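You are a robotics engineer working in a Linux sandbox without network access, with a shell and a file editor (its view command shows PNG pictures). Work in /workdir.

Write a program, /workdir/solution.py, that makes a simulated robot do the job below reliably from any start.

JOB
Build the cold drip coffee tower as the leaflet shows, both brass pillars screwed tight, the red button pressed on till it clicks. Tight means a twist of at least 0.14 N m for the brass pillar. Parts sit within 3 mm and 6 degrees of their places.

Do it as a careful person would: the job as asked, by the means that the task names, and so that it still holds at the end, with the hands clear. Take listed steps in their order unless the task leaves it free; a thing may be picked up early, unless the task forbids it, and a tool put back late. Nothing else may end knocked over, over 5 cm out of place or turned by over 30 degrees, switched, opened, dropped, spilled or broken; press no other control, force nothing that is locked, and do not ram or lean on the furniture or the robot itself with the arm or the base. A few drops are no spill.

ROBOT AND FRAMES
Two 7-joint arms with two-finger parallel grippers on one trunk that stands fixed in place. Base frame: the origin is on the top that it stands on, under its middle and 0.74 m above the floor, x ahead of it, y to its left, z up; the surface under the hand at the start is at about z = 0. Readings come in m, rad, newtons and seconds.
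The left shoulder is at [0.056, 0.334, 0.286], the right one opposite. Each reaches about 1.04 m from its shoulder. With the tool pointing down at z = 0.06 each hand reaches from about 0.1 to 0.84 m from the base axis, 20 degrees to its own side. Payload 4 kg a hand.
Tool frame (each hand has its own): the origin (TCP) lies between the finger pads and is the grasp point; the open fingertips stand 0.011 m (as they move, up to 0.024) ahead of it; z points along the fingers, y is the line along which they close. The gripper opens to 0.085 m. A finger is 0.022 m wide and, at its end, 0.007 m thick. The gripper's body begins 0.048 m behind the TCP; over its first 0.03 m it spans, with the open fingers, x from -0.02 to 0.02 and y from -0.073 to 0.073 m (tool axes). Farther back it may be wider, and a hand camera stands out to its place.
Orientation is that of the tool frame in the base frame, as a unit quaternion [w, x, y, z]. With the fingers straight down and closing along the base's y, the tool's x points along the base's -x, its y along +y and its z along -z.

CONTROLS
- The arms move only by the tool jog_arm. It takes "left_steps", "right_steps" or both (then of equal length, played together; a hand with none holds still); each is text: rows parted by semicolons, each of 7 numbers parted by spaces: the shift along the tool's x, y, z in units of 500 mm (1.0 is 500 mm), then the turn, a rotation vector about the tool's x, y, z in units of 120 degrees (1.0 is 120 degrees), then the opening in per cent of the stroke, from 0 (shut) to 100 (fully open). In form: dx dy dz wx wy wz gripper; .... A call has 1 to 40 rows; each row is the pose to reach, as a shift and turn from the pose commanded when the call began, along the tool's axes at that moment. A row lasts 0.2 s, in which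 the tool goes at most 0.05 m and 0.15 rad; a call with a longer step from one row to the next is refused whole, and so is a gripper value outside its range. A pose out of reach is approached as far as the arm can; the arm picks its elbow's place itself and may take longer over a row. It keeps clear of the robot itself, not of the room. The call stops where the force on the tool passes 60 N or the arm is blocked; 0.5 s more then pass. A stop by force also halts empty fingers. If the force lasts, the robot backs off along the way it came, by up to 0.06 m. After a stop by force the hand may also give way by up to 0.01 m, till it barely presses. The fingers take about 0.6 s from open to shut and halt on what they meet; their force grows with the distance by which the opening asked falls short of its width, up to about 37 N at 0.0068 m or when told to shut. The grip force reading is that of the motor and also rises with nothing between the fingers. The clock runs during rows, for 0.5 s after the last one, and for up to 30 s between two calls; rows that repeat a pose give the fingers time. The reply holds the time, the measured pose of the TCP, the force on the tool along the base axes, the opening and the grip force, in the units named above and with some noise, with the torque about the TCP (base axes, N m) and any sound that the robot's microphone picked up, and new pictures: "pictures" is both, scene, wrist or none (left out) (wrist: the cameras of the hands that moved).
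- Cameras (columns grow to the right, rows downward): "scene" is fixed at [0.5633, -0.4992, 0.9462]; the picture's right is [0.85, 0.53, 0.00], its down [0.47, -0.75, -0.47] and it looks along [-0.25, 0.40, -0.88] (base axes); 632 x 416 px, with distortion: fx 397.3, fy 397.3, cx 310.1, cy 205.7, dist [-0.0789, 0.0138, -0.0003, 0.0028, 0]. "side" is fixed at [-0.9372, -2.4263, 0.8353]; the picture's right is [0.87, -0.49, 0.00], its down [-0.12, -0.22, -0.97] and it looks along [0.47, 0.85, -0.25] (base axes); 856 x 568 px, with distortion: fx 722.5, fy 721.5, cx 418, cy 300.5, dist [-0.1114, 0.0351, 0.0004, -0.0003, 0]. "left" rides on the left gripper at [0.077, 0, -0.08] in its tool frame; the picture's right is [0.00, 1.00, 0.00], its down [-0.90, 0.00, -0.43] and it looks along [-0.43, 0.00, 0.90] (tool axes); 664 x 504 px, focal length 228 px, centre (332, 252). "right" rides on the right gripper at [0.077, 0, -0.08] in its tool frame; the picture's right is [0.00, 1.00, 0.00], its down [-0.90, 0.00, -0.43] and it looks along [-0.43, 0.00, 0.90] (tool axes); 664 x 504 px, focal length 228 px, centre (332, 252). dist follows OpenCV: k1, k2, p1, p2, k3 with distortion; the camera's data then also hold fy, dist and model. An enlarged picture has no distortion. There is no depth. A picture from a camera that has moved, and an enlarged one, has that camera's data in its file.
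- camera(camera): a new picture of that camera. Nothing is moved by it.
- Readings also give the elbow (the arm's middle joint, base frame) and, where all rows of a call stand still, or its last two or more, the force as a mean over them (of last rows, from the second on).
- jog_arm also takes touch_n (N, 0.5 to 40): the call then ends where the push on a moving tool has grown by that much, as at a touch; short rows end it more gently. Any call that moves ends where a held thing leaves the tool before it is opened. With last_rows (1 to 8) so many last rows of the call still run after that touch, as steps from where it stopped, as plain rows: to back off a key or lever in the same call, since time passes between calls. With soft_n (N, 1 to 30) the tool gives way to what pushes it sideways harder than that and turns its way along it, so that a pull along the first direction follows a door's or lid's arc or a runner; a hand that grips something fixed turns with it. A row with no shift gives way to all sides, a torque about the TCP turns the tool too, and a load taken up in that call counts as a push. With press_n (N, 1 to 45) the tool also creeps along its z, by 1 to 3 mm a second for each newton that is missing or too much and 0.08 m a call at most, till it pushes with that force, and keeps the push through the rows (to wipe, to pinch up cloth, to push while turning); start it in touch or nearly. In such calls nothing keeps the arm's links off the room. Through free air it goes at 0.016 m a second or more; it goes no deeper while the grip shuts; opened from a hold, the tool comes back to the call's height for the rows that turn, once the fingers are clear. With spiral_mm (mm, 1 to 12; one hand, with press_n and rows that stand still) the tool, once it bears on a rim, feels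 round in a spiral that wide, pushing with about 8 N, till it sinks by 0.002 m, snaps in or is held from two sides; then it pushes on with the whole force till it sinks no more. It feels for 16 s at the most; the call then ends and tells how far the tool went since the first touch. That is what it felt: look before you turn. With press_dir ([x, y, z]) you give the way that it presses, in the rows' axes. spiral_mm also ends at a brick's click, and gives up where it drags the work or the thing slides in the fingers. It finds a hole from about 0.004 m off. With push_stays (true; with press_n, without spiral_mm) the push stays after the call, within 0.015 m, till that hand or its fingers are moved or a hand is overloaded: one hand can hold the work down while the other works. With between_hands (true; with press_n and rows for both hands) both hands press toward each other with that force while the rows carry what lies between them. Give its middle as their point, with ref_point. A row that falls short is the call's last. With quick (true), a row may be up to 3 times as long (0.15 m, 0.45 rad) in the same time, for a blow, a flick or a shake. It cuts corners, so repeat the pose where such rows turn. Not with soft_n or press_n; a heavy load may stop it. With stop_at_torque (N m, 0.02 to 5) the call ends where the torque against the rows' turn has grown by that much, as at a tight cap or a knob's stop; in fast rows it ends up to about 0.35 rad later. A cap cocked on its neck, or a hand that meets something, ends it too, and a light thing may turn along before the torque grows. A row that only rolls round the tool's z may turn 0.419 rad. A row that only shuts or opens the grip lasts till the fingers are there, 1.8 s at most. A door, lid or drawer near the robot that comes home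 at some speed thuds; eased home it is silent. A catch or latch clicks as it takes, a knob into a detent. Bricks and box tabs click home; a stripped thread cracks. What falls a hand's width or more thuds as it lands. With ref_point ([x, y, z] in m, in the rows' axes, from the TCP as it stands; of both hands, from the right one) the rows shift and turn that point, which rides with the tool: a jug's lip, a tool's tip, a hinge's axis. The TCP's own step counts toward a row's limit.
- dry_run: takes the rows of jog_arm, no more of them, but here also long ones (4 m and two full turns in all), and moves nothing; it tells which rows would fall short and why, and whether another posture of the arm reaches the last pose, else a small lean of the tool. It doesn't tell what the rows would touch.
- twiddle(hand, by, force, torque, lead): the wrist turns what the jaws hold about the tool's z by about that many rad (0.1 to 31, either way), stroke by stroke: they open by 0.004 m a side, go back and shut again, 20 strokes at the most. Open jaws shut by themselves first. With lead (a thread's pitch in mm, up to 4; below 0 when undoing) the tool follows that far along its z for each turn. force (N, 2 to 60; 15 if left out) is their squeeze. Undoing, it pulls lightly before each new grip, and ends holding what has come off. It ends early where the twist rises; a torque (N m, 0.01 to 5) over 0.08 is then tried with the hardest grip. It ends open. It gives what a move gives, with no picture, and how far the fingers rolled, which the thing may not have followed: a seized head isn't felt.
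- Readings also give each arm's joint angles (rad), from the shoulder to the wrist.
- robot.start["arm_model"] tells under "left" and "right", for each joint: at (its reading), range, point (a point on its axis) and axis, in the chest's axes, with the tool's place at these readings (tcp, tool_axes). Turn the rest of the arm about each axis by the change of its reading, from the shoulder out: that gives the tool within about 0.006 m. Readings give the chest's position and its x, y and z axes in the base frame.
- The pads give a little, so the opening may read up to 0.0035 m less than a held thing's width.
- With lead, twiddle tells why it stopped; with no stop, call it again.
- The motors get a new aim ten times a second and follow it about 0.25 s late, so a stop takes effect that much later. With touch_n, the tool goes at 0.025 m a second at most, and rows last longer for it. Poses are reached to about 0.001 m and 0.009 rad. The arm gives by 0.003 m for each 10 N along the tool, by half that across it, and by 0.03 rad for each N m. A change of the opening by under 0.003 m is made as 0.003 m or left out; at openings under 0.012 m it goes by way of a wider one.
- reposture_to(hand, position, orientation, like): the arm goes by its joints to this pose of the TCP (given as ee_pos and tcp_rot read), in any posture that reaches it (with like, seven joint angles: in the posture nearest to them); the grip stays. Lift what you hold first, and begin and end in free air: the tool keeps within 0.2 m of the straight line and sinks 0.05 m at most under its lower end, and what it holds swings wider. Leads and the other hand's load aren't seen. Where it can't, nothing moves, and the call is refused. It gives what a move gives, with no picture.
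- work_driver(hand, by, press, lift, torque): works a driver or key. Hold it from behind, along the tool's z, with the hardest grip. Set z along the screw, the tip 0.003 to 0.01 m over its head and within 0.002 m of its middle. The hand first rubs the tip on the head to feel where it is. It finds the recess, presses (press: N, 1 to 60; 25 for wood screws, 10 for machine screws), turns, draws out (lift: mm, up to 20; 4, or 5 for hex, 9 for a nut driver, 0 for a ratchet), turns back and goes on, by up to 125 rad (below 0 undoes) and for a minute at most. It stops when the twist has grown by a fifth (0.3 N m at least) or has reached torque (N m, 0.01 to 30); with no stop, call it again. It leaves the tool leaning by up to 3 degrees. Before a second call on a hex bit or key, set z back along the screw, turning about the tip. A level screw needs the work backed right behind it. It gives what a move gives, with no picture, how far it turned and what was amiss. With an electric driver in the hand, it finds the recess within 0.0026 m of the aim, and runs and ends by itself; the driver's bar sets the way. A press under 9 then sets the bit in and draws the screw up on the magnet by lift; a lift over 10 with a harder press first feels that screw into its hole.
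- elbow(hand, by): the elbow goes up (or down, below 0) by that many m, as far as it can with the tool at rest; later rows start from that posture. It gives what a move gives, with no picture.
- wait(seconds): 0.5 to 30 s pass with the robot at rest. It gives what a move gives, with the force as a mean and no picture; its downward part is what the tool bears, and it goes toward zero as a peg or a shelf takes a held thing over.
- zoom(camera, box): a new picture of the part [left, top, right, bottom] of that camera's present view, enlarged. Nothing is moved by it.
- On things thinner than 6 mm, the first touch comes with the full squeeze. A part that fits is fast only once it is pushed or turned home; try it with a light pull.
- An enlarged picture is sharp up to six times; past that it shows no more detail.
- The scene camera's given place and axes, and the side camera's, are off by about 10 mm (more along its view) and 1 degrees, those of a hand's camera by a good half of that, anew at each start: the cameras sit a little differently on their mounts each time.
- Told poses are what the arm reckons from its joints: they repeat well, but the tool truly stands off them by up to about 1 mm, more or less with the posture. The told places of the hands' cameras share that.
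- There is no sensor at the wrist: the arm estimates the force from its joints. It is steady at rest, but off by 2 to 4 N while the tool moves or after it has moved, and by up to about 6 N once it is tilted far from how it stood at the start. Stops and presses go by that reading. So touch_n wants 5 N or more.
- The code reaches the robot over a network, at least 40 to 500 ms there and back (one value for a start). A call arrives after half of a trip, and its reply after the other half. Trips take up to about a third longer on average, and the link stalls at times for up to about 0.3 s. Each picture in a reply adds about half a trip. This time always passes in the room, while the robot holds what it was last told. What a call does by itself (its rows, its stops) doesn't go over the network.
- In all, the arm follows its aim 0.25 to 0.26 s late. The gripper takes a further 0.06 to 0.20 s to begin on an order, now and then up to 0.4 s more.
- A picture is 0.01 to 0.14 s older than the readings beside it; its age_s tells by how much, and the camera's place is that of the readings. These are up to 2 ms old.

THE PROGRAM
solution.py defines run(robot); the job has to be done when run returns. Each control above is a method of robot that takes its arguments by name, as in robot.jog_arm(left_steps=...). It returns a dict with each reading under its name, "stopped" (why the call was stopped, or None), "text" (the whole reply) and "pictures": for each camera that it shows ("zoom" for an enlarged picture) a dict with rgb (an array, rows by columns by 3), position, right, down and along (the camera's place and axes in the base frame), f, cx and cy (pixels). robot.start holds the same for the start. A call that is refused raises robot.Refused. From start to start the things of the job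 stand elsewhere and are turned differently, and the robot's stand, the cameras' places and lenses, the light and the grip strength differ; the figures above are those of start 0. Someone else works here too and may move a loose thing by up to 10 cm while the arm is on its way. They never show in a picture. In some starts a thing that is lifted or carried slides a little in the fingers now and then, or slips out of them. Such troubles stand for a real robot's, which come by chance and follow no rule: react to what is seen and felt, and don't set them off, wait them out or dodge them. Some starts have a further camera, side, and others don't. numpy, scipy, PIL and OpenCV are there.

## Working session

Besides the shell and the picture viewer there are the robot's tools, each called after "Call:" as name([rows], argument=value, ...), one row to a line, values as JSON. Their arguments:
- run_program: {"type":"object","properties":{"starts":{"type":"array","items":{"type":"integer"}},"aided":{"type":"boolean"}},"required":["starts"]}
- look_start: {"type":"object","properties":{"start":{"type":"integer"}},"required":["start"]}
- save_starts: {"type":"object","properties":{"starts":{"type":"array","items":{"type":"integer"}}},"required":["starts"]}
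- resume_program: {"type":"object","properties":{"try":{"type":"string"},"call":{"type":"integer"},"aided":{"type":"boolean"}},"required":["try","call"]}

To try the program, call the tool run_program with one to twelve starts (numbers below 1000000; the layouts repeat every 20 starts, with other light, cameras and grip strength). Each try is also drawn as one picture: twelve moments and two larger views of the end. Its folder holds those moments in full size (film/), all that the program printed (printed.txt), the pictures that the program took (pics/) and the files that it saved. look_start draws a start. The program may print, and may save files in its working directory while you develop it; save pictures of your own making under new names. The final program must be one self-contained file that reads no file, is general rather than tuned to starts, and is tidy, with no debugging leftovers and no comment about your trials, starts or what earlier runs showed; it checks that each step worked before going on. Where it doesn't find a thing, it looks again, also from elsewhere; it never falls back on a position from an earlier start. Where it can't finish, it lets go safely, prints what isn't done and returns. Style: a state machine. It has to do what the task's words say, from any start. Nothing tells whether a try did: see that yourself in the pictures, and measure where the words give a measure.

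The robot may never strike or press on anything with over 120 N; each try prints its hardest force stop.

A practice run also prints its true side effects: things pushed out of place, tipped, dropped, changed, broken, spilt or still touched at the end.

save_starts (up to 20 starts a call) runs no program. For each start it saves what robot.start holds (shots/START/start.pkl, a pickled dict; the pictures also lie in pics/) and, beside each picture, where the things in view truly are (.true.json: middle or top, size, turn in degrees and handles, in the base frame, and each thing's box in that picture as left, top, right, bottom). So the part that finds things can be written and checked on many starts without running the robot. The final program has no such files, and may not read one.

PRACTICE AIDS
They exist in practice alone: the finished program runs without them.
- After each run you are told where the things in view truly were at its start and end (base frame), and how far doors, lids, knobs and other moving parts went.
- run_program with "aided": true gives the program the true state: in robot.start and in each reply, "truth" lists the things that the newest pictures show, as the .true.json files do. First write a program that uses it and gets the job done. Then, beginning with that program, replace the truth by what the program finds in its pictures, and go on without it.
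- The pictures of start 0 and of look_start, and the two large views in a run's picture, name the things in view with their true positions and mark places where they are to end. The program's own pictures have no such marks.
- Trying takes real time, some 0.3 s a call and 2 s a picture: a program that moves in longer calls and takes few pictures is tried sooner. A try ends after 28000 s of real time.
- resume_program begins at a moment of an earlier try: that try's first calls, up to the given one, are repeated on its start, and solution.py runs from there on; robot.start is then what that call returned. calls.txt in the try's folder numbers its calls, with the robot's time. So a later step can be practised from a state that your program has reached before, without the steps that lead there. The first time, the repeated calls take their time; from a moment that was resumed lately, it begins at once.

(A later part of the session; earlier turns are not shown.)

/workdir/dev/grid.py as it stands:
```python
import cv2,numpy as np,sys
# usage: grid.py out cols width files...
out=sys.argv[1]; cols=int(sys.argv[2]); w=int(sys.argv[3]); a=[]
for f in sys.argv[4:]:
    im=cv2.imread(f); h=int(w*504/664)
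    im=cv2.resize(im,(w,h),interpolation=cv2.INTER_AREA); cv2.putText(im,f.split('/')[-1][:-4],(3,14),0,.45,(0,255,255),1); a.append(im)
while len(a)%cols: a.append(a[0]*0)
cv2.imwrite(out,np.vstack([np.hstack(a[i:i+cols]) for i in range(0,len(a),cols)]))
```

```bash
cd /workdir && cat src/k_job.py; cat dev/tail_log.py dev/resume.py dev/build.py
```

```text
# ------------------------------------------------------------ state machine

SURVEY_POSES = {"right": ((0.40, -0.08, -20), (0.47, -0.33, -45), (0.27, -0.42, -110), (0.20, -0.13, -70)),
                "left": ((0.38, 0.14, 15), (0.47, 0.33, 45), (0.19, 0.18, 70))}
TRIES_A_STEP = 6
TOUCH = 7.0
TIGHT = 0.2


class State(enum.Enum):
    SURVEY, CHOOSE, APPROACH, LOCATE, PICK, CARRY, ALIGN, INSERT, SCREW, CLICK, RELEASE, VERIFY, RECOVER, \
        FINISH, DONE = range(15)


class Plan(NamedTuple):
    """How a part is to be taken: the hand's pose in the part's frame, and its opening on the way there."""
    hold: Pose
    opening: float


def camera_at(place, yaw, lean):
    """The pose of the tool that has its camera at a place."""
    axes = tool_axes(yaw, lean)
    return Pose(place - axes @ HAND_CAMERA.p, axes)


class Builder:
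    """Builds the tower. Each state is the method of its name, which returns the next state."""

    def __init__(self, robot):
        self.robot, self.scene = robot, Scene()
        self.arms = right, left = Arm(robot, "right"), Arm(robot, "left")
        right.other, left.other = left, right
        self.arm, self.step, self.part, self.plan, self.seat = right, None, None, None, None
        self.tries, self.trouble = 0, None

    def run(self):
        state = State.SURVEY
        while state is not State.DONE:
            try:
                state = getattr(self, state.name.lower())()
            except (Trouble, self.robot.Refused) as trouble:
                self.trouble, self.tries = trouble, self.tries + 1
                print(f"{self.step.name if self.step else 'start'}, {state.name.lower()}: {trouble}")
                state = State.RECOVER if self.tries < TRIES_A_STEP and self.step else State.FINISH

    # .................................................................. states

    def survey(self):
        """Looks over the whole table and finds all that stands on it."""
        for arm in self.arms:
            arm.calibrate_camera()
            arm.go(arm.aim.lifted(max(0, 0.34 - arm.aim.p[2])))
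        views = self.overview()
        self.scene.low, self.scene.high = table_bounds(views)
        for kind in SEARCH_ORDER:
            thing = self.seek(kind, views, self.scene.low, self.scene.high)
            if thing:
                self.scene.add(thing)
        if not self.scene.tower:
            raise Trouble("the base is not to be seen")
        return State.CHOOSE

    def choose(self):
        """Takes up the leaflet's next step."""
        step = next((step for step in STEPS if step.name not in self.scene.tower), None)
        if step is None:
            return State.FINISH
        if step is not self.step:
            self.step, self.tries = step, 0
        parts = [thing for thing in self.scene.loose if thing.kind == step.kind]
        if not parts:
            raise Trouble("its place is not known")
        self.part = min(parts, key=lambda part: norm(part.middle - self.scene.tower["base"].middle))
        return State.APPROACH

    def approach(self):
        """Chooses the arm and the grip, and brings the hand over the part."""
        on_left = self.part.middle[1] > self.scene.tower["base"].pose.p[1]
        for self.arm in self.arms[::-1] if on_left else self.arms:
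            self.watch_tower(self.arm.other)
            room = self.scene.room(self.arm)
            for self.plan in self.grips(self.arm, self.part):
                grasp = self.part.pose * self.plan.hold
                above = self.above(grasp, TRAVEL_HEIGHT)
                rows = room.route(above, self.plan.opening, [grasp])
                if rows:
                    self.arm.travel(rows, self.plan.opening)
                    return State.LOCATE
        raise Trouble("neither hand can get at it")

    def locate(self):
        """Looks from close by where the part and its neighbours are now."""
        arm, part = self.arm, self.part
        views = [arm.look(), arm.look(part.middle, part.shape.size + 0.015)]
        moved = self.recheck_neighbours(views[0])
        search = Search(part.kind, views[1:], self.scene.things(part))
        seen, sure = search.near(part)
        if sure < LIKELY:
            seen = self.seek(part.kind, views, *self.scene.around(part.middle, 0.14), without=part)
        if not seen:
            self.scene.loose.remove(part)
            raise Trouble("it is no longer where it was")
        moved |= norm(seen.middle - part.middle) > 0.008 or angle_between(seen.pose.axis, part.pose.axis) > 0.1
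        part.pose = seen.pose if not part.shape.round else Pose(
            seen.pose.p, shortest_turn(part.pose.axis, seen.pose.axis) @ part.pose.R)
        return State.APPROACH if moved else State.PICK

    def pick(self):
        """Closes the fingers on the part and lifts it."""
        arm, part, grip = self.arm, self.part, GRIPS[self.part.kind]
        over = self.above(part.pose * self.plan.hold, part.pose.apply(part.shape.points)[:, 2].max() + 0.012)
        arm.go(over)
        views, others = [arm.look(part.middle, part.shape.size + 0.005)], self.scene.things(part)
        seen = fit(part, views, leeway_of([0.002, 0.002, 0.0007], 0.02 * (part.pose.tilt > 0.01),
                                          0.02 * (not part.shape.round)), others)
        if evidence(seen, views, others) < LIKELY:
            arm.go(self.above(over, TRAVEL_HEIGHT))
            raise Trouble("it is not under the hand")
        part.pose = seen.pose
        grasp = part.pose * self.plan.hold
        arm.settle(self.above(grasp, over.p[2] - 0.025))
        arm.go(grasp, step=0.005, touch_n=12)
        arm.grip((grip.width - grip.squeeze) * MM)
        if not -4.5 < arm.opening / MM - grip.width < 2:
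            raise Trouble(f"the fingers closed to {arm.opening / MM:.0f} mm, not on it")
        held = arm.pose.inverse() * part.pose
        self.scene.loose.remove(part)
        arm.load = part.at(held.moved(-EY * held.apply(UP * grip.tips * MM)[1]))
        arm.go(arm.aim.lifted(0.03), step=0.015)
        return State.CARRY

    def carry(self):
        """Brings the part over the tower, a little aside so that the camera sees where it is to go."""
        arm, room = self.arm, self.scene.room(self.arm)
        self.seat = self.scene.seated(self.step, self.scene.spots(self.step))
        for seated in self.placings(room):
            over = seated.lifted(self.scene.top + 0.015 - self.seat.p[2])
            for aside in ((-0.06, 0, 0),) if self.part.shape.round else ((-0.03, 0.06, 0), (-0.03, -0.06, 0)):
                peek = over.moved(over.R @ aside)
                rows = room.gap(peek, arm.opening, arm.load) > 0.008 and room.route(peek, arm.opening, [over, seated])
                if rows:
                    arm.travel(rows)
                    self.seated_hand = seated
                    return State.ALIGN
        raise Trouble("the hand finds no way to its place")

    def align(self):
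        """Brings the part just over its mate, and measures with both cameras how the two stand."""
        arm, step, scene = self.arm, self.step, self.scene
        before = scene.spots(step)
        if self.track_tower(arm):
            return State.CARRY
        views = [arm.look(spot, mate.radius * MM + 0.005).masked(arm.held)
                 for mate, spot in zip(step.mates, scene.spots(step))]
        mates = [self.measure_mate(mate, [view], 0.002) for mate, view in zip(step.mates, views)]
        self.seat = scene.seated(step, [thing.pose.apply(mate.focus[0]) for mate, thing in zip(step.mates, mates)])
        hover = self.hand_for(self.seat).lifted((step.guided + 7) * MM)
        arm.settle(hover.lifted(max(0, arm.aim.p[2] - hover.p[2])), ROW_SHIFT)
        arm.go(hover, step=0.005, touch_n=TOUCH)
        self.measure_load(mates)
        return State.INSERT

    def insert(self):
        """Lowers the part into its place until it bears."""
        arm, step = self.arm, self.step
        seated = self.hand_for(self.seat)
        arm.settle(seated.lifted((step.guided + 3) * MM))
        end = -4 * MM if step.kind != "filter" else (step.depth + 1.5 - GRIPS["filter"].tips) * MM
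        arm.jog(arm.line(arm.aim, arm.aim.lifted(seated.p[2] + end - arm.pose.p[2]), 0.002), touch_n=TOUCH)
        short = arm.pose.p[2] - seated.p[2]
        if step.kind != "filter" and short > step.guided * MM - 1.2 * MM:
            arm.jog([arm.aim] * 3, press_n=10, spiral_mm=3)
        return {"pillar": State.SCREW, "button": State.CLICK}.get(step.kind, State.RELEASE)

    def screw(self):
        """Turns the pillar down its stud until it is tight."""
        arm = self.arm
        arm.load = None
        for _ in range(4):
            arm.command(self.robot.twiddle, hand=arm.side, by=31, force=20, torque=TIGHT, lead=1.5)
            if "twist" in arm.told:
                break
        arm.asked = arm.opening
        return State.RELEASE

    def click(self):
        """Presses the button onto the rod."""
        self.arm.jog([self.arm.aim] * 15, press_n=32)
        return State.RELEASE

    def release(self):
        """Opens the fingers and draws the hand up and away."""
        arm = self.arm
        arm.load = None
        arm.grip((GRIPS[self.step.kind].width + 12) * MM)
        arm.go(self.above(arm.aim, max(self.scene.top, self.seat.p[2] + self.part.shape.height) + 0.02), step=0.02)
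        return State.VERIFY

    def verify(self):
        """Sees whether the part sits where it should."""
        arm, part = self.arm, self.part.at(self.seat)
        others = self.scene.things()
        arm.grip(FULL_OPENING)
        side = arm.other.look(part.middle, max(part.shape.size + 0.015, 0.05))
        views = [arm.look(part.middle, part.shape.size + 0.008), self.registered(side.masked(part), side)]
        seen = fit(part, views, leeway_of([0.0015, 0.0015, 0.003], 0.04, 0.02 * (not part.shape.round)), others)
        self.checked = seen, evidence(seen, views, others), views
        self.scene.tower[self.step.name] = part.at(Pose([*seen.pose.p[:2], part.pose.p[2]], seen.pose.R if part.kind == "rod" else part.pose.R))
        return State.CHOOSE

    def recover(self):
        """Frees the hand and finds the part again."""
        return State.FINISH

    def finish(self):
        """Clears the hands and tells what is left undone."""
        left = [step.name for step in STEPS if step.name not in self.scene.tower]
        print("Not done: " + ", ".join(left) if left else "The tower is built.")
        return State.DONE

    # ................................................................. looking

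    def overview(self):
        """Views of the whole table from above."""
        views = []
        for arm in self.arms:
            for i, (x, y, yaw) in enumerate(SURVEY_POSES[arm.side]):
                place = np.array([x, y, 0.4])
                rows = self.scene.room(arm).route(camera_at(place, np.radians(yaw), np.radians(-8)), FULL_OPENING)
                if rows:
                    arm.travel(rows, FULL_OPENING)
                    if i == 0:
                        arm.raise_elbow()
                    views += [arm.look(), arm.look(place * [1, 1, 0], 0.2)]
        return views

    def seek(self, kind, views, low, high, without=None, fallen=False):
        """Finds a thing between two corners of the table; where the views leave doubt, it looks closer."""
        others = self.scene.things(without)
        for _ in range(3):
            thing, sure = Search(kind, views, others).best(low, high, fallen)
            if sure >= SURE:
                return thing
            if sure < 0.15 or kind in ("leaflet", "mat"):
                return None
            closer = self.look_closer(thing)
            thing, sure = Search(kind, closer, others).near(thing, fallen) if closer else (thing, sure)
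            if sure >= 0.32:
                return thing
            others = [*others, thing]
        return None

    def look_closer(self, thing):
        """An enlarged view of a thing from above, by a free hand."""
        arms = sorted(self.arms, key=lambda arm: norm(arm.chain.shoulder - thing.middle))
        for arm in (arm for arm in arms if not arm.load):
            room = self.scene.room(arm)
            seen = (arm.pose * HAND_CAMERA).local(thing.middle)
            if seen[2] < 0.3 and abs(seen[0]) < 0.6 * seen[2] and -0.9 * seen[2] < seen[1] < 0.1 * seen[2]:
                return [arm.look(thing.middle, thing.shape.size + 0.015)]
            yaw = Pose(R=arm.pose.R @ POINTING_DOWN).yaw
            for spin in np.radians([0, 45, -45, 90, -90, 135, -135, 180]):
                goal = camera_at(thing.middle * [1, 1, 0] + UP * 0.28 - 0.05 * heading(yaw + spin), yaw + spin, 0)
                rows = room.gap(goal, FULL_OPENING) > TRAVEL_GAP and room.route(goal, FULL_OPENING)
                if rows:
                    arm.travel(rows, FULL_OPENING)
                    return [arm.look(thing.middle, thing.shape.size + 0.015)]
        return []

    def recheck_neighbours(self, view):
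        """Looks whether the things round the part are still in their places. Tells whether one has moved."""
        return False

    def track_tower(self, arm):
        """Brings the tower's known place up to date. Tells whether it has moved much."""
        platform = self.scene.platform
        others = self.scene.things(platform)
        views = [arm.look(platform.middle, 0.1).masked(arm.held)]
        seen = fit(platform, views, leeway_of([0.003, 0.003, 0.001], 0, 0.04), others)
        self.tracked = seen, evidence(seen, views, others), views
        self.scene.move_tower(platform, seen.pose)
        return False

    def measure_mate(self, mate, views, spread):
        thing = self.scene.tower[mate.step]
        return fit(thing, views, leeway_of([spread, spread, 0.0007]), self.scene.things(thing), mate.focus)

    def registered(self, masked, view, things=None, foci=None):
        """The other hand's view, shifted to agree with what the working hand has measured of the tower."""
        mates = self.step.mates
        things = things or [self.scene.tower[mate.step] for mate in mates]
        thing, mate = min(zip(things, mates), key=lambda pair: norm(pair[0].middle - view.camera.p))
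        leeway = leeway_of([0.002, 0.002, 0.001], axes=view.camera.R)
        seen = fit(thing, [masked], leeway, self.scene.things(self.scene.tower[mate.step]), mate.focus if len(mates) < 2 else None)
        self.registration = seen, masked
        return view.shifted(thing.pose.p - seen.pose.p)

    def measure_load(self, mates):
        """Measures how the part sits in the fingers."""
        arm, held = self.arm, self.arm.held
        side = arm.other.look(held.pose.p, max(held.shape.size + 0.015, 0.05))
        views = [arm.look(held.middle, held.shape.size + 0.008), self.registered(side.masked(held), side, mates)]
        leeway = leeway_of([0.001, 0.0005, 0.003], [0.008, 0.04], 0.005 * (not held.shape.round), arm.pose.R)
        seen = fit(held, views, leeway, self.scene.things())
        self.measured = held, seen, evidence(seen, views, self.scene.things()), views
        arm.load = arm.load.at(arm.pose.inverse() * seen.pose)

    # ................................................................ planning

    @staticmethod
    def above(pose, height):
        """The pose, drawn back along its fingers until their tips are at a height."""
        return pose.moved(pose.axis * max(0, height + 0.025 - pose.p[2]) / pose.axis[2])

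    def hand_for(self, seat):
        """The pose of the hand that has its load at the seat, turned as was planned."""
        planned = self.seated_hand * self.arm.load.pose
        spin = wrap(planned.yaw - seat.yaw)
        if not self.part.shape.round:
            spin = np.pi * round(spin / np.pi)
        return seat.turned(UP * spin) * self.arm.load.pose.inverse()

    def watch_tower(self, arm):
        """Puts an idle hand aside, where its camera sees the step's place."""
        spot = np.mean(self.scene.spots(self.step), axis=0)
        room, posts = self.scene.room(arm), self.scene.tower["base"].pose.yaw
        bearings = arm.outward[1] * np.radians([90, 75, 105, 60])
        for bearing in sorted(bearings, key=lambda bearing: abs(np.sin(bearing - posts)) < 0.35):
            place = spot * [1, 1, 0] + 0.33 * heading(bearing) + UP * max(0.23, spot[2] + 0.1)
            goal = camera_at(place, bearing + np.pi, np.radians(22))
            if norm(goal.p - arm.aim.p) < 0.04 and norm(goal.R - arm.aim.R).sum() < 0.3:
                return
            rows = room.gap(goal, FULL_OPENING) > 0.025 and room.route(goal, FULL_OPENING)
            if rows:
                return arm.travel(rows, FULL_OPENING)
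        raise Trouble(f"the {arm.side} hand finds no place to wait")

    def grips(self, arm, part):
        """The ways to take the part that leave the hand room, the best first."""
        room, width = self.scene.room(arm, part), GRIPS[part.kind].width * MM
        for lean in np.radians([0]):
            plans = []
            for spin in spins_of(part.kind):
                hold = hold_on(part.kind, spin, lean)
                grasp = part.pose * hold
                if room.headroom(grasp, width) < 1.5 * MM or not len(arm.chain.postures(grasp)):
                    continue
                for slack in (0.024, 0.012):
                    opening = min(width + slack, FULL_OPENING)
                    gap = min(room.gap(grasp, width), *(room.gap(grasp.moved(-back * grasp.axis), opening)
                                                        for back in (0, 0.02, 0.045, 0.08)))
                    if gap > 0.002:
                        cost = self.turning(arm, grasp) + (0.024 - slack) * 150 - 300 * min(gap, 0.015)
                        plans.append((cost, Plan(hold, opening)))
            yield from (plan for _, plan in sorted(plans, key=lambda each: each[0])[:24])

    def placings(self, room):
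        """The poses of the hand, with its load seated, that leave it room, the best first."""
        arm, found = self.arm, []
        opening = (GRIPS[self.step.kind].width + 12) * MM
        for spin in spins_of(self.step.kind):
            seated = self.seat.turned(UP * spin) * arm.load.pose.inverse()
            lowest = 0.016 * (self.step.kind == "filter")
            room = self.scene.room(arm, *(self.scene.tower[mate.step] for mate in self.step.mates if mate.step != "base"))
            gap = min(room.gap(seated.lifted(lowest + up), opening) for up in (0.012, 0.03, 0.06))
            found.append((self.turning(arm, seated) - 400 * min(gap, 0.012), seated))
        return [seated for _, seated in sorted(found, key=lambda each: each[0])]

    @staticmethod
    def turning(arm, goal):
        """What it costs the arm to turn its hand to a pose: the turn itself, and nearness to the wrist's limit."""
        reach = goal.p - arm.chain.shoulder
        wrist = wrap(Pose(R=goal.R @ POINTING_DOWN).yaw - np.arctan2(reach[1], reach[0]) - np.pi) * -arm.outward[1]
        return 0.4 * abs(wrist - arm.posture[6]) + 3 * max(0, abs(wrist) - 2.1)


def run(robot):
    Builder(robot).run()
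# ======== dev only ========
import pickle, time, traceback
np.set_printoptions(precision=2,suppress=True,linewidth=200)
_LOG=open('log.txt','w',buffering=1)
def log(*a): print(*a,file=_LOG)
def _mm(p): return np.round(np.array(p)*1000,1)
def _t(t): return f'{t.kind}{_mm(t.pose.p)} lean{np.round(np.degrees(t.pose.axis[:2]),1)}'+('' if t.shape.round else f' yaw {np.degrees(t.pose.yaw):.1f}')
_KEYS=('time:','chest ','left_','right_','left joints','right joints')
class Rec:
    def __init__(s,r): s.r=r; s.start=r.start; s.Refused=r.Refused; s.calls=[]; s.n=globals().get('CALL0',0); s.t=0; s.save('start',{},r.start)
    def save(s,n,k,o): s.calls.append((s.n,n,k,{**o,'pictures':{c:{a:b for a,b in p.items() if a!='rgb'} for c,p in o.get('pictures',{}).items()}}))
    def __getattr__(s,n):
        def f(**k):
            s.n+=1
            try: o=getattr(s.r,n)(**k)
            except s.Refused as e: log(f'  #{s.n} {n} REFUSED {e}'); s.calls.append((s.n,n,k,str(e))); raise
            s.save(n,k,o); s.t=o.get('time',s.t)
            side=k.get('hand') or ('left' if 'left_steps' in k else 'right')
            extra=' | '.join(l for l in o['text'].split('\n') if l and not l.startswith(_KEYS)) if n not in('zoom','camera') else ''
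            extra=extra.replace('the force on the tool changed by as much as was asked; the commanded pose now lies on the row\'s line, as far along as the tool got','TOUCH')
            opts={a:b for a,b in k.items() if not a.endswith('_steps')}
            if n not in('zoom','camera') and (extra or opts or o['stopped']):
                log(f'  #{s.n} t{s.t} {n} {opts} p{_mm(o[side+"_ee_pos"])} F{o[side+"_wrist_force"]} w{o[side+"_grip_width"]*1000:.1f} g{o[side+"_gripper_force"]} {extra}')
            return o
        return f
def _ov(v,things,others,focus=None):
    im=(255*np.clip(v.rgb/255,0,1)**.7).astype(np.uint8)[:,:,::-1].copy()
    for t in things:
        p,_,w=seen_edges(v,t,[o for o in others if o.shape is not t.shape or norm(o.pose.p-t.pose.p)>.012],focus)
        for (a,b),ww in zip(v.project(t.pose.apply(p))-.5,w): cv2.circle(im,(int(a*16),int(b*16)),20,(0,255,0) if ww>.9 else (255,255,0) if ww>.4 else (255,0,255),-1,cv2.LINE_AA,4)
    return im
_fit=fit; _B=[]; _DEPTH=[0]
def fit(thing,views,leeway,others=(),focus=None):
    out=_fit(thing,views,leeway,others,focus); import sys; who=sys._getframe(1).f_code.co_name
    if who!='near':
        b=_B[0]; d=out.pose.p-thing.pose.p; e=[round(float(evidence(out,[v],others,focus)),2) for v in views]
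        log(f'  fit#{b.robot.n} {who} {_t(out)} d{_mm(d)} tool-d{_mm(d@b.arm.pose.R)} ev{e}')
        cv2.imwrite(f'f{b.robot.n:03d}_{who}_{thing.kind}{len(_DEPTH)}.jpg',np.hstack([_ov(v,[out],others,focus) for v in views]),[1,80]); _DEPTH.append(0)
    return out
def _wrap(cls,name,show):
    g=getattr(cls,name)
    def f(s,*a,**k):
        t0=time.time(); o=g(s,*a,**k); m=show(s,o,a)
        if m: log(m,f'[{time.time()-t0:.0f}s]')
        return o
    setattr(cls,name,f)
_wrap(Search,'best',lambda s,o,a:f'  search {s.kind} {o[1]:.2f} '+(_t(o[0]) if o[0] else ''))
_near=Search.near
def near(s,*a,**k):
    import sys; o=_near(s,*a,**k)
    if sys._getframe(1).f_code.co_name not in('best','<listcomp>'): log(f'  near {o[1]:.2f} {_t(o[0])}')
    return o
Search.near=near
def _snap(b):
    T=lambda t:(t.kind,t.pose.p.tolist(),t.pose.R.tolist()); s=b.scene
    return dict(fixed=[T(t) for t in s.fixed],loose=[T(t) for t in s.loose],tower={k:T(t) for k,t in s.tower.items()},low=s.low.tolist(),high=s.high.tolist(),
                arms=[(a.mount.p.tolist(),a.mount.R.tolist(),np.array(a.gain).tolist(),a.asked,a.aim.p.tolist(),a.aim.R.tolist()) for a in b.arms],call=b.robot.n,arm_model={h:{k:np.array(v).tolist() for k,v in m.items()} for h,m in b.robot.start['arm_model'].items()})
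_SNAPS={}
def _state(name):
    g=getattr(Builder,name)
    def f(b):
        if name=='choose' and b.scene.tower:
            _SNAPS[b.robot.n]=_snap(b); pickle.dump(_SNAPS,open('snaps.pkl','wb'))
            if len(b.scene.tower)-1>=globals().get('STOP_AFTER',99): return State.DONE
        if name=='survey' and 'SNAP' in globals():
            T=lambda k,p,R:Thing(k,Pose(p,R)); s=b.scene; s.fixed=[T(*t) for t in SNAP['fixed']]; s.loose=[T(*t) for t in SNAP['loose']]; s.tower={k:T(*t) for k,t in SNAP['tower'].items()}; s.low,s.high=np.array(SNAP['low']),np.array(SNAP['high'])
            for a,m in zip(b.arms,SNAP['arms']): a.mount=Pose(m[0],m[1]); a.gain=np.array(m[2]); a.asked=m[3]; a.aim=Pose(m[4],m[5]) if len(m)==6 else a.aim
            return State.CHOOSE
        if name not in('choose',): log(f'{"== " if name=="approach" else ""}{name} {b.step.name if b.step else ""} {b.arm.side} #{b.robot.n} t{b.robot.t} real{time.time()-_T0:.0f}')
        try: o=g(b)
        except Exception as e: log('  !!',type(e).__name__,e); raise
        if name in('insert','screw','click') and b.arm.load: log('  RESULT',b.step.name,'off',_mm(b.arm.held.pose.p-b.seat.p))
        if name=='approach': log('  plan',b.arm.side,'yaw',round(np.degrees(Pose(R=b.arm.pose.R@POINTING_DOWN).yaw)),'open',round(b.plan.opening*1000),'q',b.arm.posture)
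        if name=='pick': log('  grip',round(b.arm.opening*1000,1))
        if name=='carry': log('  yaw',round(np.degrees(Pose(R=b.arm.pose.R@POINTING_DOWN).yaw)),'q',b.arm.posture,'grip',round(b.arm.opening*1000,1))
        return o
    setattr(Builder,name,f)
for _s in State:
    if _s is not State.DONE: _state(_s.name.lower())
_T0=time.time()
def run(robot):
    r=Rec(robot)
    if 'SNAP' in globals() and 'arm_model' not in r.start: r.start={**r.start,'arm_model':SNAP['arm_model']}
    b=Builder(r); _B.append(b)
    try: b.run()
    except Exception: log(traceback.format_exc()); print(traceback.format_exc()[-600:])
    finally: pickle.dump(r.calls,open('calls.pkl','wb'))
"""resume.py RUN NBUILT [STOP_AFTER] : builds a solution that resumes when NBUILT steps were done"""
import sys,pickle,subprocess,numpy as np
d=sys.argv[1]; S=pickle.load(open(f'/workdir/runs/{d}/snaps.pkl','rb')); n=int(sys.argv[2])
s=[v for v in S.values() if len(v['tower'])-1==n][0]
if 'arm_model' not in s: s['arm_model']={h:{k:np.array(v).tolist() for k,v in m.items()} for h,m in pickle.load(open(f'/workdir/runs/{d}/calls.pkl','rb'))[0][3]['arm_model'].items()}
open('/tmp/snap.py','w').write(f'SNAP={s!r}\nCALL0={s["call"]}\n'+(f'STOP_AFTER={sys.argv[3]}\n' if len(sys.argv)>3 else ''))
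subprocess.run(['python3','/workdir/dev/build.py','/tmp/snap.py','/workdir/dev/tail_log.py']); print('resume',d,'call',s['call'])
"""build.py [tail.py]: concatenates src (+ a dev tail) into solution.py"""
import sys,glob
s=''.join(open(f).read() for f in sorted(glob.glob('/workdir/src/*.py')))
for t in sys.argv[1:]: s+='\n\n'+open(t).read()
open('/workdir/solution.py','w').write(s)
compile(s,'solution.py','exec'); print(len(s.splitlines()),'lines')
```

```bash
cd /workdir && ls runs/014_start0 && cut -c1-300 runs/014_start0/log.txt | grep -v '^  search' | tail -42
```

```text
calls.pkl
calls.txt
f086_pick_collar1.jpg
f092_track_tower_base2.jpg
f093_measure_mate_carafe3.jpg
f097_measure_load_collar5.jpg
f097_registered_carafe4.jpg
f104_registered_carafe6.jpg
f104_verify_collar7.jpg
f110_pick_deck8.jpg
f117_track_tower_base9.jpg
f119_measure_mate_base10.jpg
f119_measure_mate_base11.jpg
f124_measure_load_deck13.jpg
f124_registered_base12.jpg
f131_registered_base14.jpg
f131_verify_deck15.jpg
f137_pick_pillar16.jpg
f145_track_tower_deck17.jpg
f146_measure_mate_base18.jpg
f152_measure_load_pillar20.jpg
f152_registered_base19.jpg
f163_registered_base21.jpg
f163_verify_pillar22.jpg
f169_pick_pillar23.jpg
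f175_track_tower_deck24.jpg
f176_measure_mate_base25.jpg
f181_measure_load_pillar27.jpg
f181_registered_base26.jpg
f192_registered_base28.jpg
f192_verify_pillar29.jpg
f199_pick_chamber30.jpg
f205_track_tower_deck31.jpg
f206_measure_mate_deck32.jpg
film
film.png
log.txt
pics
printed.txt
snaps.pkl
solution.py
  plan left yaw 130 open 42 q [ 0.    0.42 -0.28  1.89  0.14  0.85  0.52]
locate second pillar left #165 t401.1 real568
  near 0.73 pillar[449.7 245.5   6.9] lean[0. 0.]
pick second pillar left #167 t401.1 real571
  fit#169 pick pillar[449.6 245.8   6.7] lean[0. 0.] d[-0.1  0.3 -0.3] tool-d[-0.3 -0.1  0.3] ev[0.76]
  #171 t408.9 jog_arm {'touch_n': 12} p[449.4 246.2  60.9] F[-0.4, -1.1, 2.3] w41.6 g0.0 
  grip 17.9
carry second pillar left #173 t411.8 real582
  yaw 110 q [ 0.12 -0.03 -0.48  2.04 -0.01  1.14  0.63] grip 17.9
align second pillar left #174 t415.9 real587
  fit#175 track_tower deck[298.3  60.1 100.3] lean[0. 0.] yaw 91.0 d[0.2 0.  0.1] tool-d[ 0.1 -0.2 -0.1] ev[0.67]
  fit#176 measure_mate base[299.   60.2   0.1] lean[0. 0.] yaw 91.1 d[ 0.3 -0.3 -0. ] tool-d[ 0.4 -0.2  0. ] ev[0.36]
  #179 t425.2 jog_arm {'touch_n': 7.0} p[298.4 117.9 182.4] F[0.9, 0.9, -1.2] w17.9 g28.6 
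  fit#181 registered base[297.9  60.    0.6] lean[0. 0.] yaw 91.1 d[-1.1 -0.2  0.5] tool-d[-0.2  1.1 -0.5] ev[0.23]
  fit#181 measure_load pillar[298.7 117.9 128.9] lean[-0.1 -0.1] d[ 0.  -0.1  1.2] tool-d[ 0.1  0.  -1.2] ev[0.27, 0.41]
insert second pillar left #181 t425.2 real605
  #185 t432.2 jog_arm {'touch_n': 7.0} p[297.3 119.6 166.2] F[-1.2, 0.0, 1.7] w17.9 g29.3 stopped in row 8 (left hand): TOUCH
  RESULT second pillar off [-0.3  1.4  4.6]
screw second pillar left #185 t432.2 real612
  #186 t493.7 twiddle {'hand': 'left', 'by': 31, 'force': 20, 'torque': 0.2, 'lead': 1.5} p[297.5 117.5 162.6] F[-0.2, -0.6, -0.1] w28.1 g0.0 fingers rolled: 16.232 | strokes: 6
  #187 t545.0 twiddle {'hand': 'left', 'by': 31, 'force': 20, 'torque': 0.2, 'lead': 1.5} p[297.2 118.5 160.1] F[1.3, -1.6, 0.2] w28.1 g0.2 fingers rolled: 8.744 | strokes: 5 | stopped: the twist at the wrist rose to the torque asked for
release second pillar left #187 t545.0 real763
verify second pillar left #189 t548.4 real766
  fit#192 registered base[298.7  60.5   0.2] lean[0. 0.] yaw 91.1 d[ 0.  0. -0.] tool-d[0. 0. 0.] ev[0.0]
  fit#192 verify pillar[295.3 120.3 107.6] lean[ 1.4 -1. ] d[-2.7  2.2 -0.5] tool-d[3.4 0.5 0.5] ev[0.43, 0.56]
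== approach chamber left #192 t550.1 real771
  plan left yaw 160 open 66 q [ 1.01  0.79 -0.59  1.31  0.44  1.17 -1.29]
locate chamber left #195 t568.2 real785
  near 0.64 chamber[ 200.  -203.8   -0.2] lean[0. 0.]
pick chamber left #197 t568.2 real789
  fit#199 pick chamber[ 200.2 -203.6   -0. ] lean[0. 0.] d[0.2 0.3 0.2] tool-d[ 0.1 -0.3 -0.2] ev[0.64]
  #201 t575.2 jog_arm {'touch_n': 12} p[ 201.3 -203.6   47.9] F[0.9, -0.6, 1.5] w66.0 g0.1 
  grip 41.1
carry chamber left #203 t578.6 real802
  yaw -129 q [ 0.7   0.23 -0.37  1.78  0.09  1.15 -1.98] grip 41.1
align chamber left #204 t582.6 real809
  fit#205 track_tower deck[298.1  59.3 100. ] lean[0. 0.] yaw 91.0 d[-0.2 -0.8 -0.2] tool-d[-0.8  0.4  0.2] ev[0.66]
  fit#206 measure_mate deck[298.1  59.5 100. ] lean[0. 0.] yaw 91.0 d[-0.   0.2 -0. ] tool-d[ 0.1 -0.2  0. ] ev[0.78]
  #208 t590.2 jog_arm {'touch_n': 7.0} p[299.4  59.9 165.4] F[-1.0, 0.3, 0.9] w41.1 g36.5 stopped in row 20 (left hand): TOUCH
  !! Trouble the left arm stopped: stopped in row 20 (left hand): the force on the tool changed by as much as was asked; the commanded pose now lies on the row's line, as far along as the tool got
recover chamber left #208 t590.2 real825
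finish chamber left #208 t590.2 real825
```

View /workdir/dev/leaflet.png

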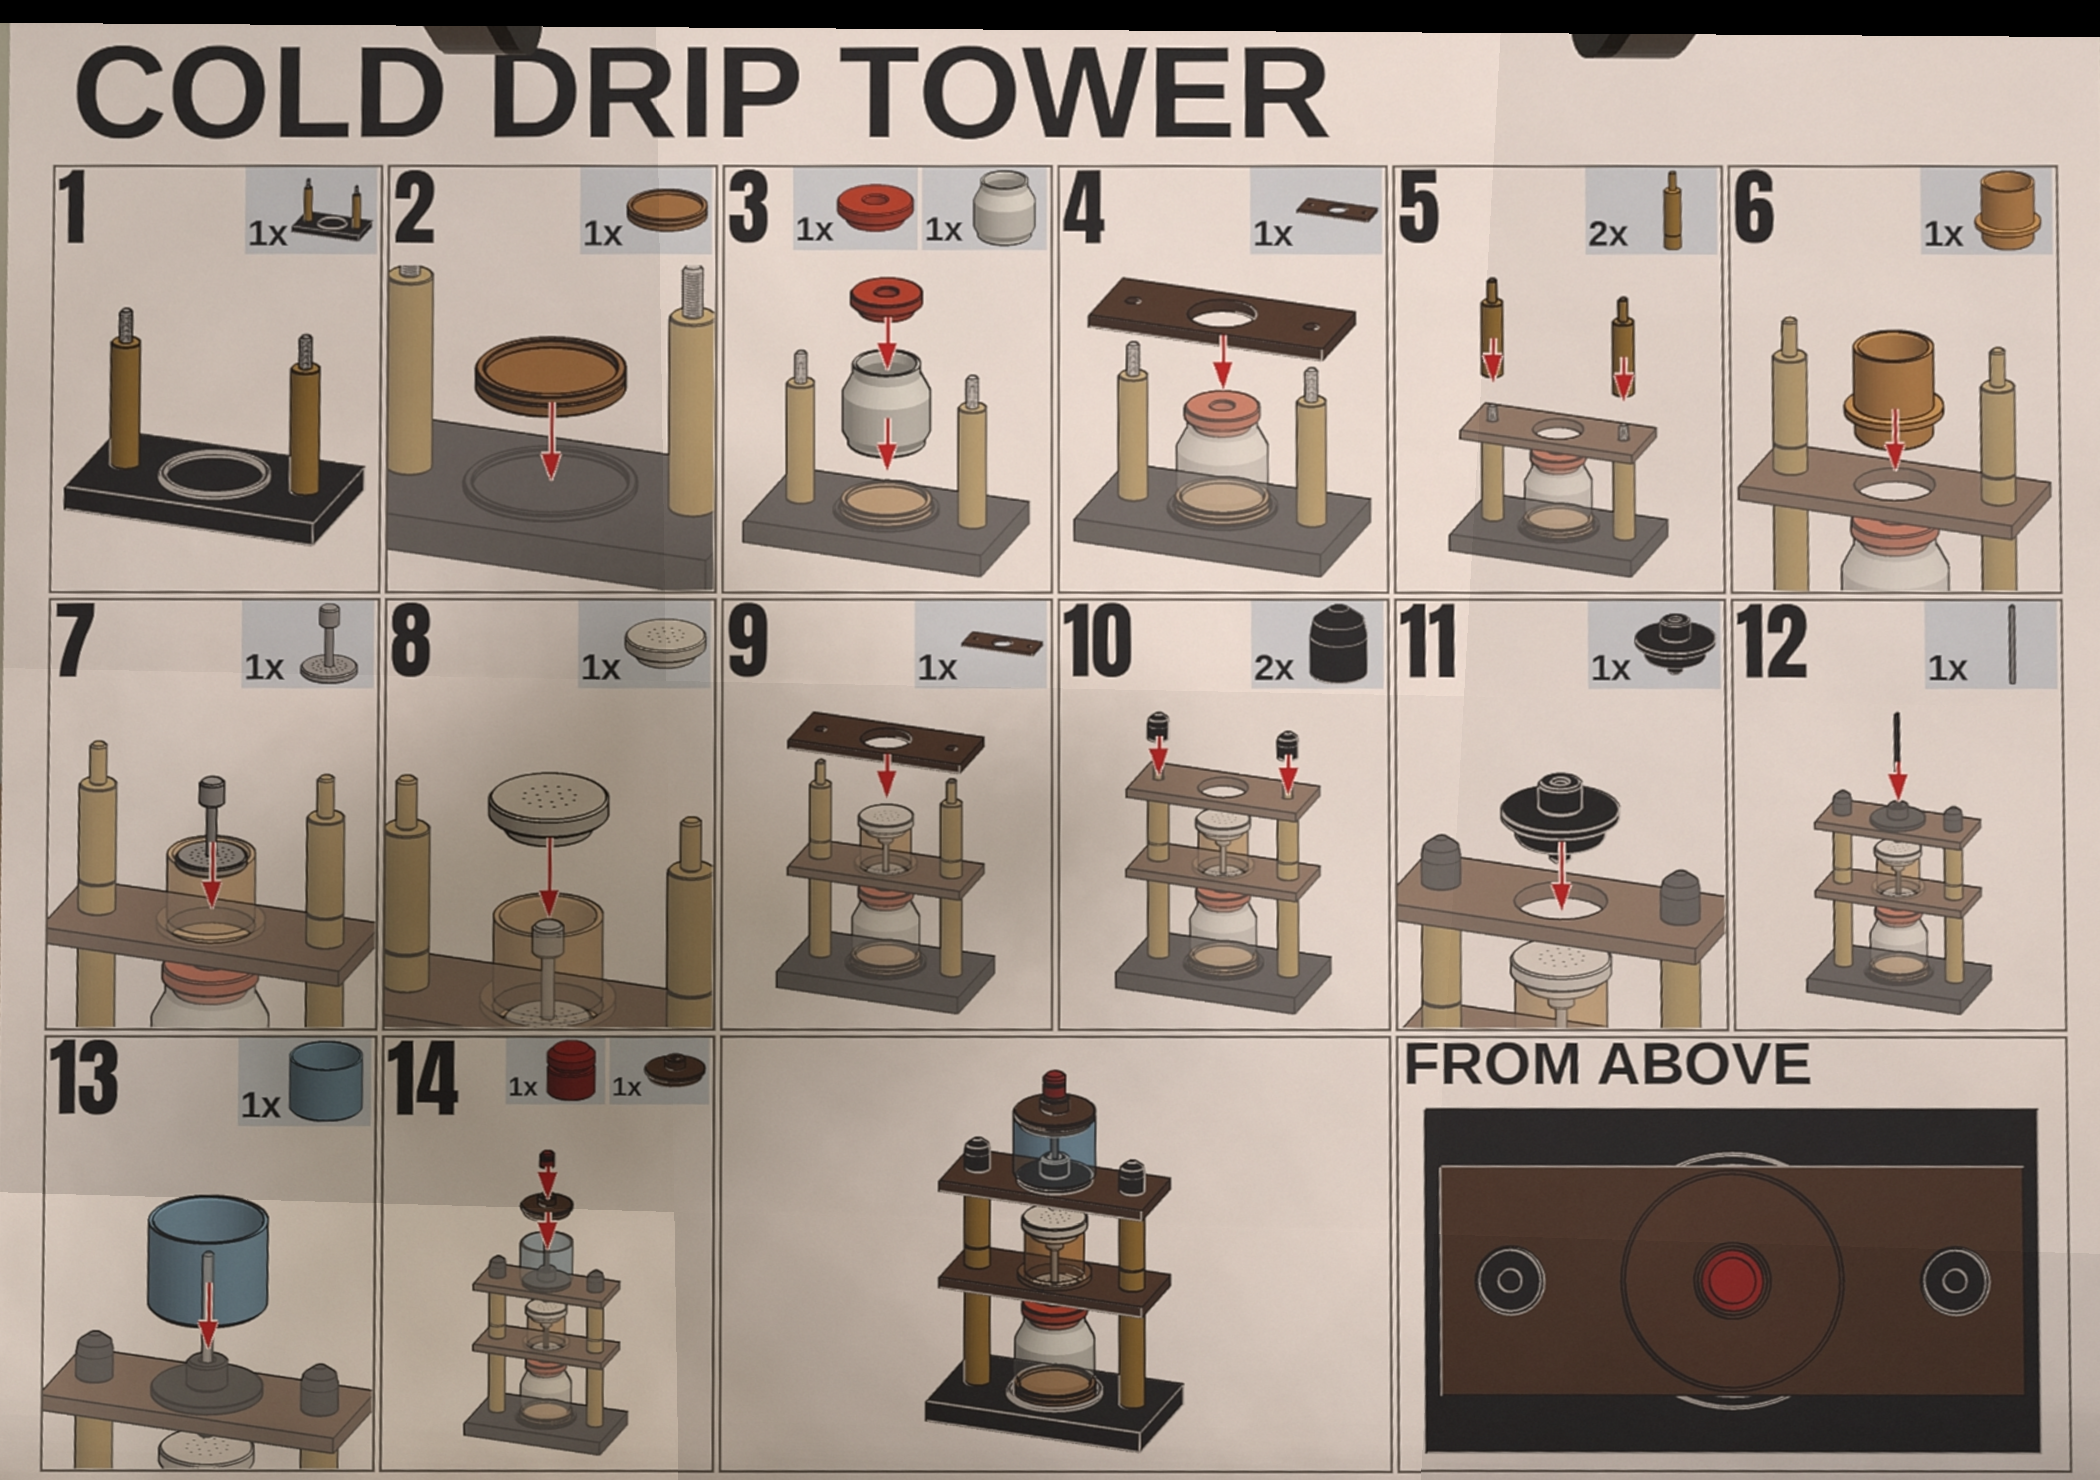

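View /workdir/runs/014_start0/film.png

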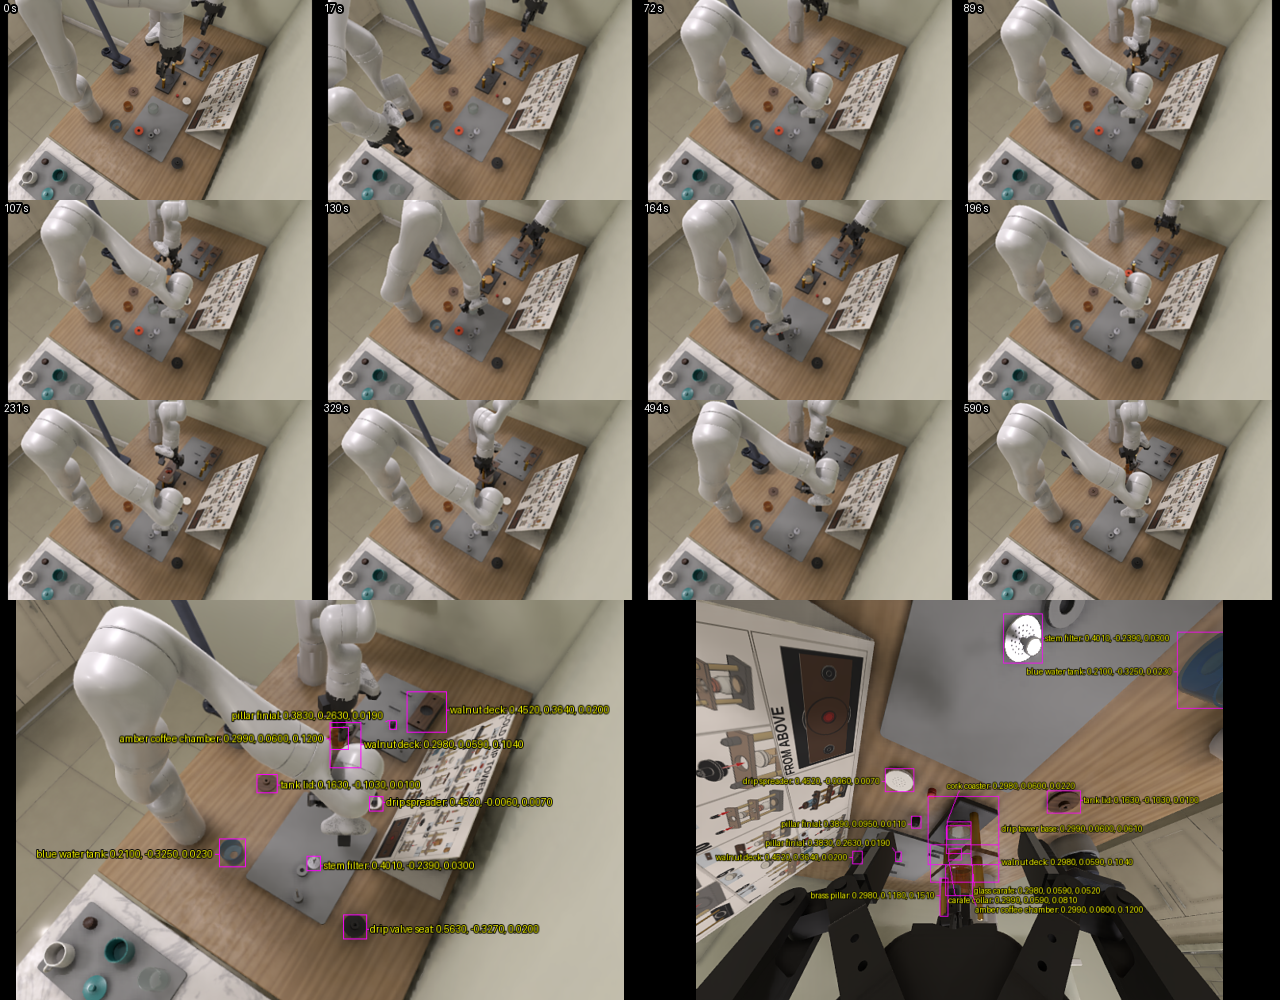

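```bash
cd /workdir && python3 dev/grid.py /tmp/g.png 2 800 runs/014_start0/f146* runs/014_start0/f176* runs/014_start0/f119* runs/014_start0/f206* runs/014_start0/f205*; tail -8 runs/014_start0/calls.txt | cut -c1-300; ls runs/014_start0/film runs/014_start0/pics | tail -30; cat runs/014_start0/printed.txt
```

```text
201 575.2 s jog_arm
202 577.1 s jog_arm
203 578.6 s jog_arm
204 582.6 s jog_arm
205 582.9 s zoom
206 583.5 s zoom
207 585.1 s jog_arm
208 590.2 s jog_arm
194_zoom.json
194_zoom.png
197_left.json
197_left.png
198_zoom.json
198_zoom.png
200_zoom.json
200_zoom.png
207_zoom.json
207_zoom.png
208_zoom.json
208_zoom.png
212_zoom.json
212_zoom.png
213_zoom.json
213_zoom.png
226_zoom.json
226_zoom.png
227_zoom.json
227_zoom.png
231_left.json
231_left.png
232_zoom.json
232_zoom.png
234_zoom.json
234_zoom.png
241_zoom.json
241_zoom.png
242_zoom.json
242_zoom.png
chamber, align: the left arm stopped: stopped in row 20 (left hand): the force on the tool changed by as much as was asked; the commanded pose now lies on the row's line, as far along as the tool got
Not done: chamber, filter, spreader, upper deck, first finial, second finial, seat, rod, tank, lid, button
```

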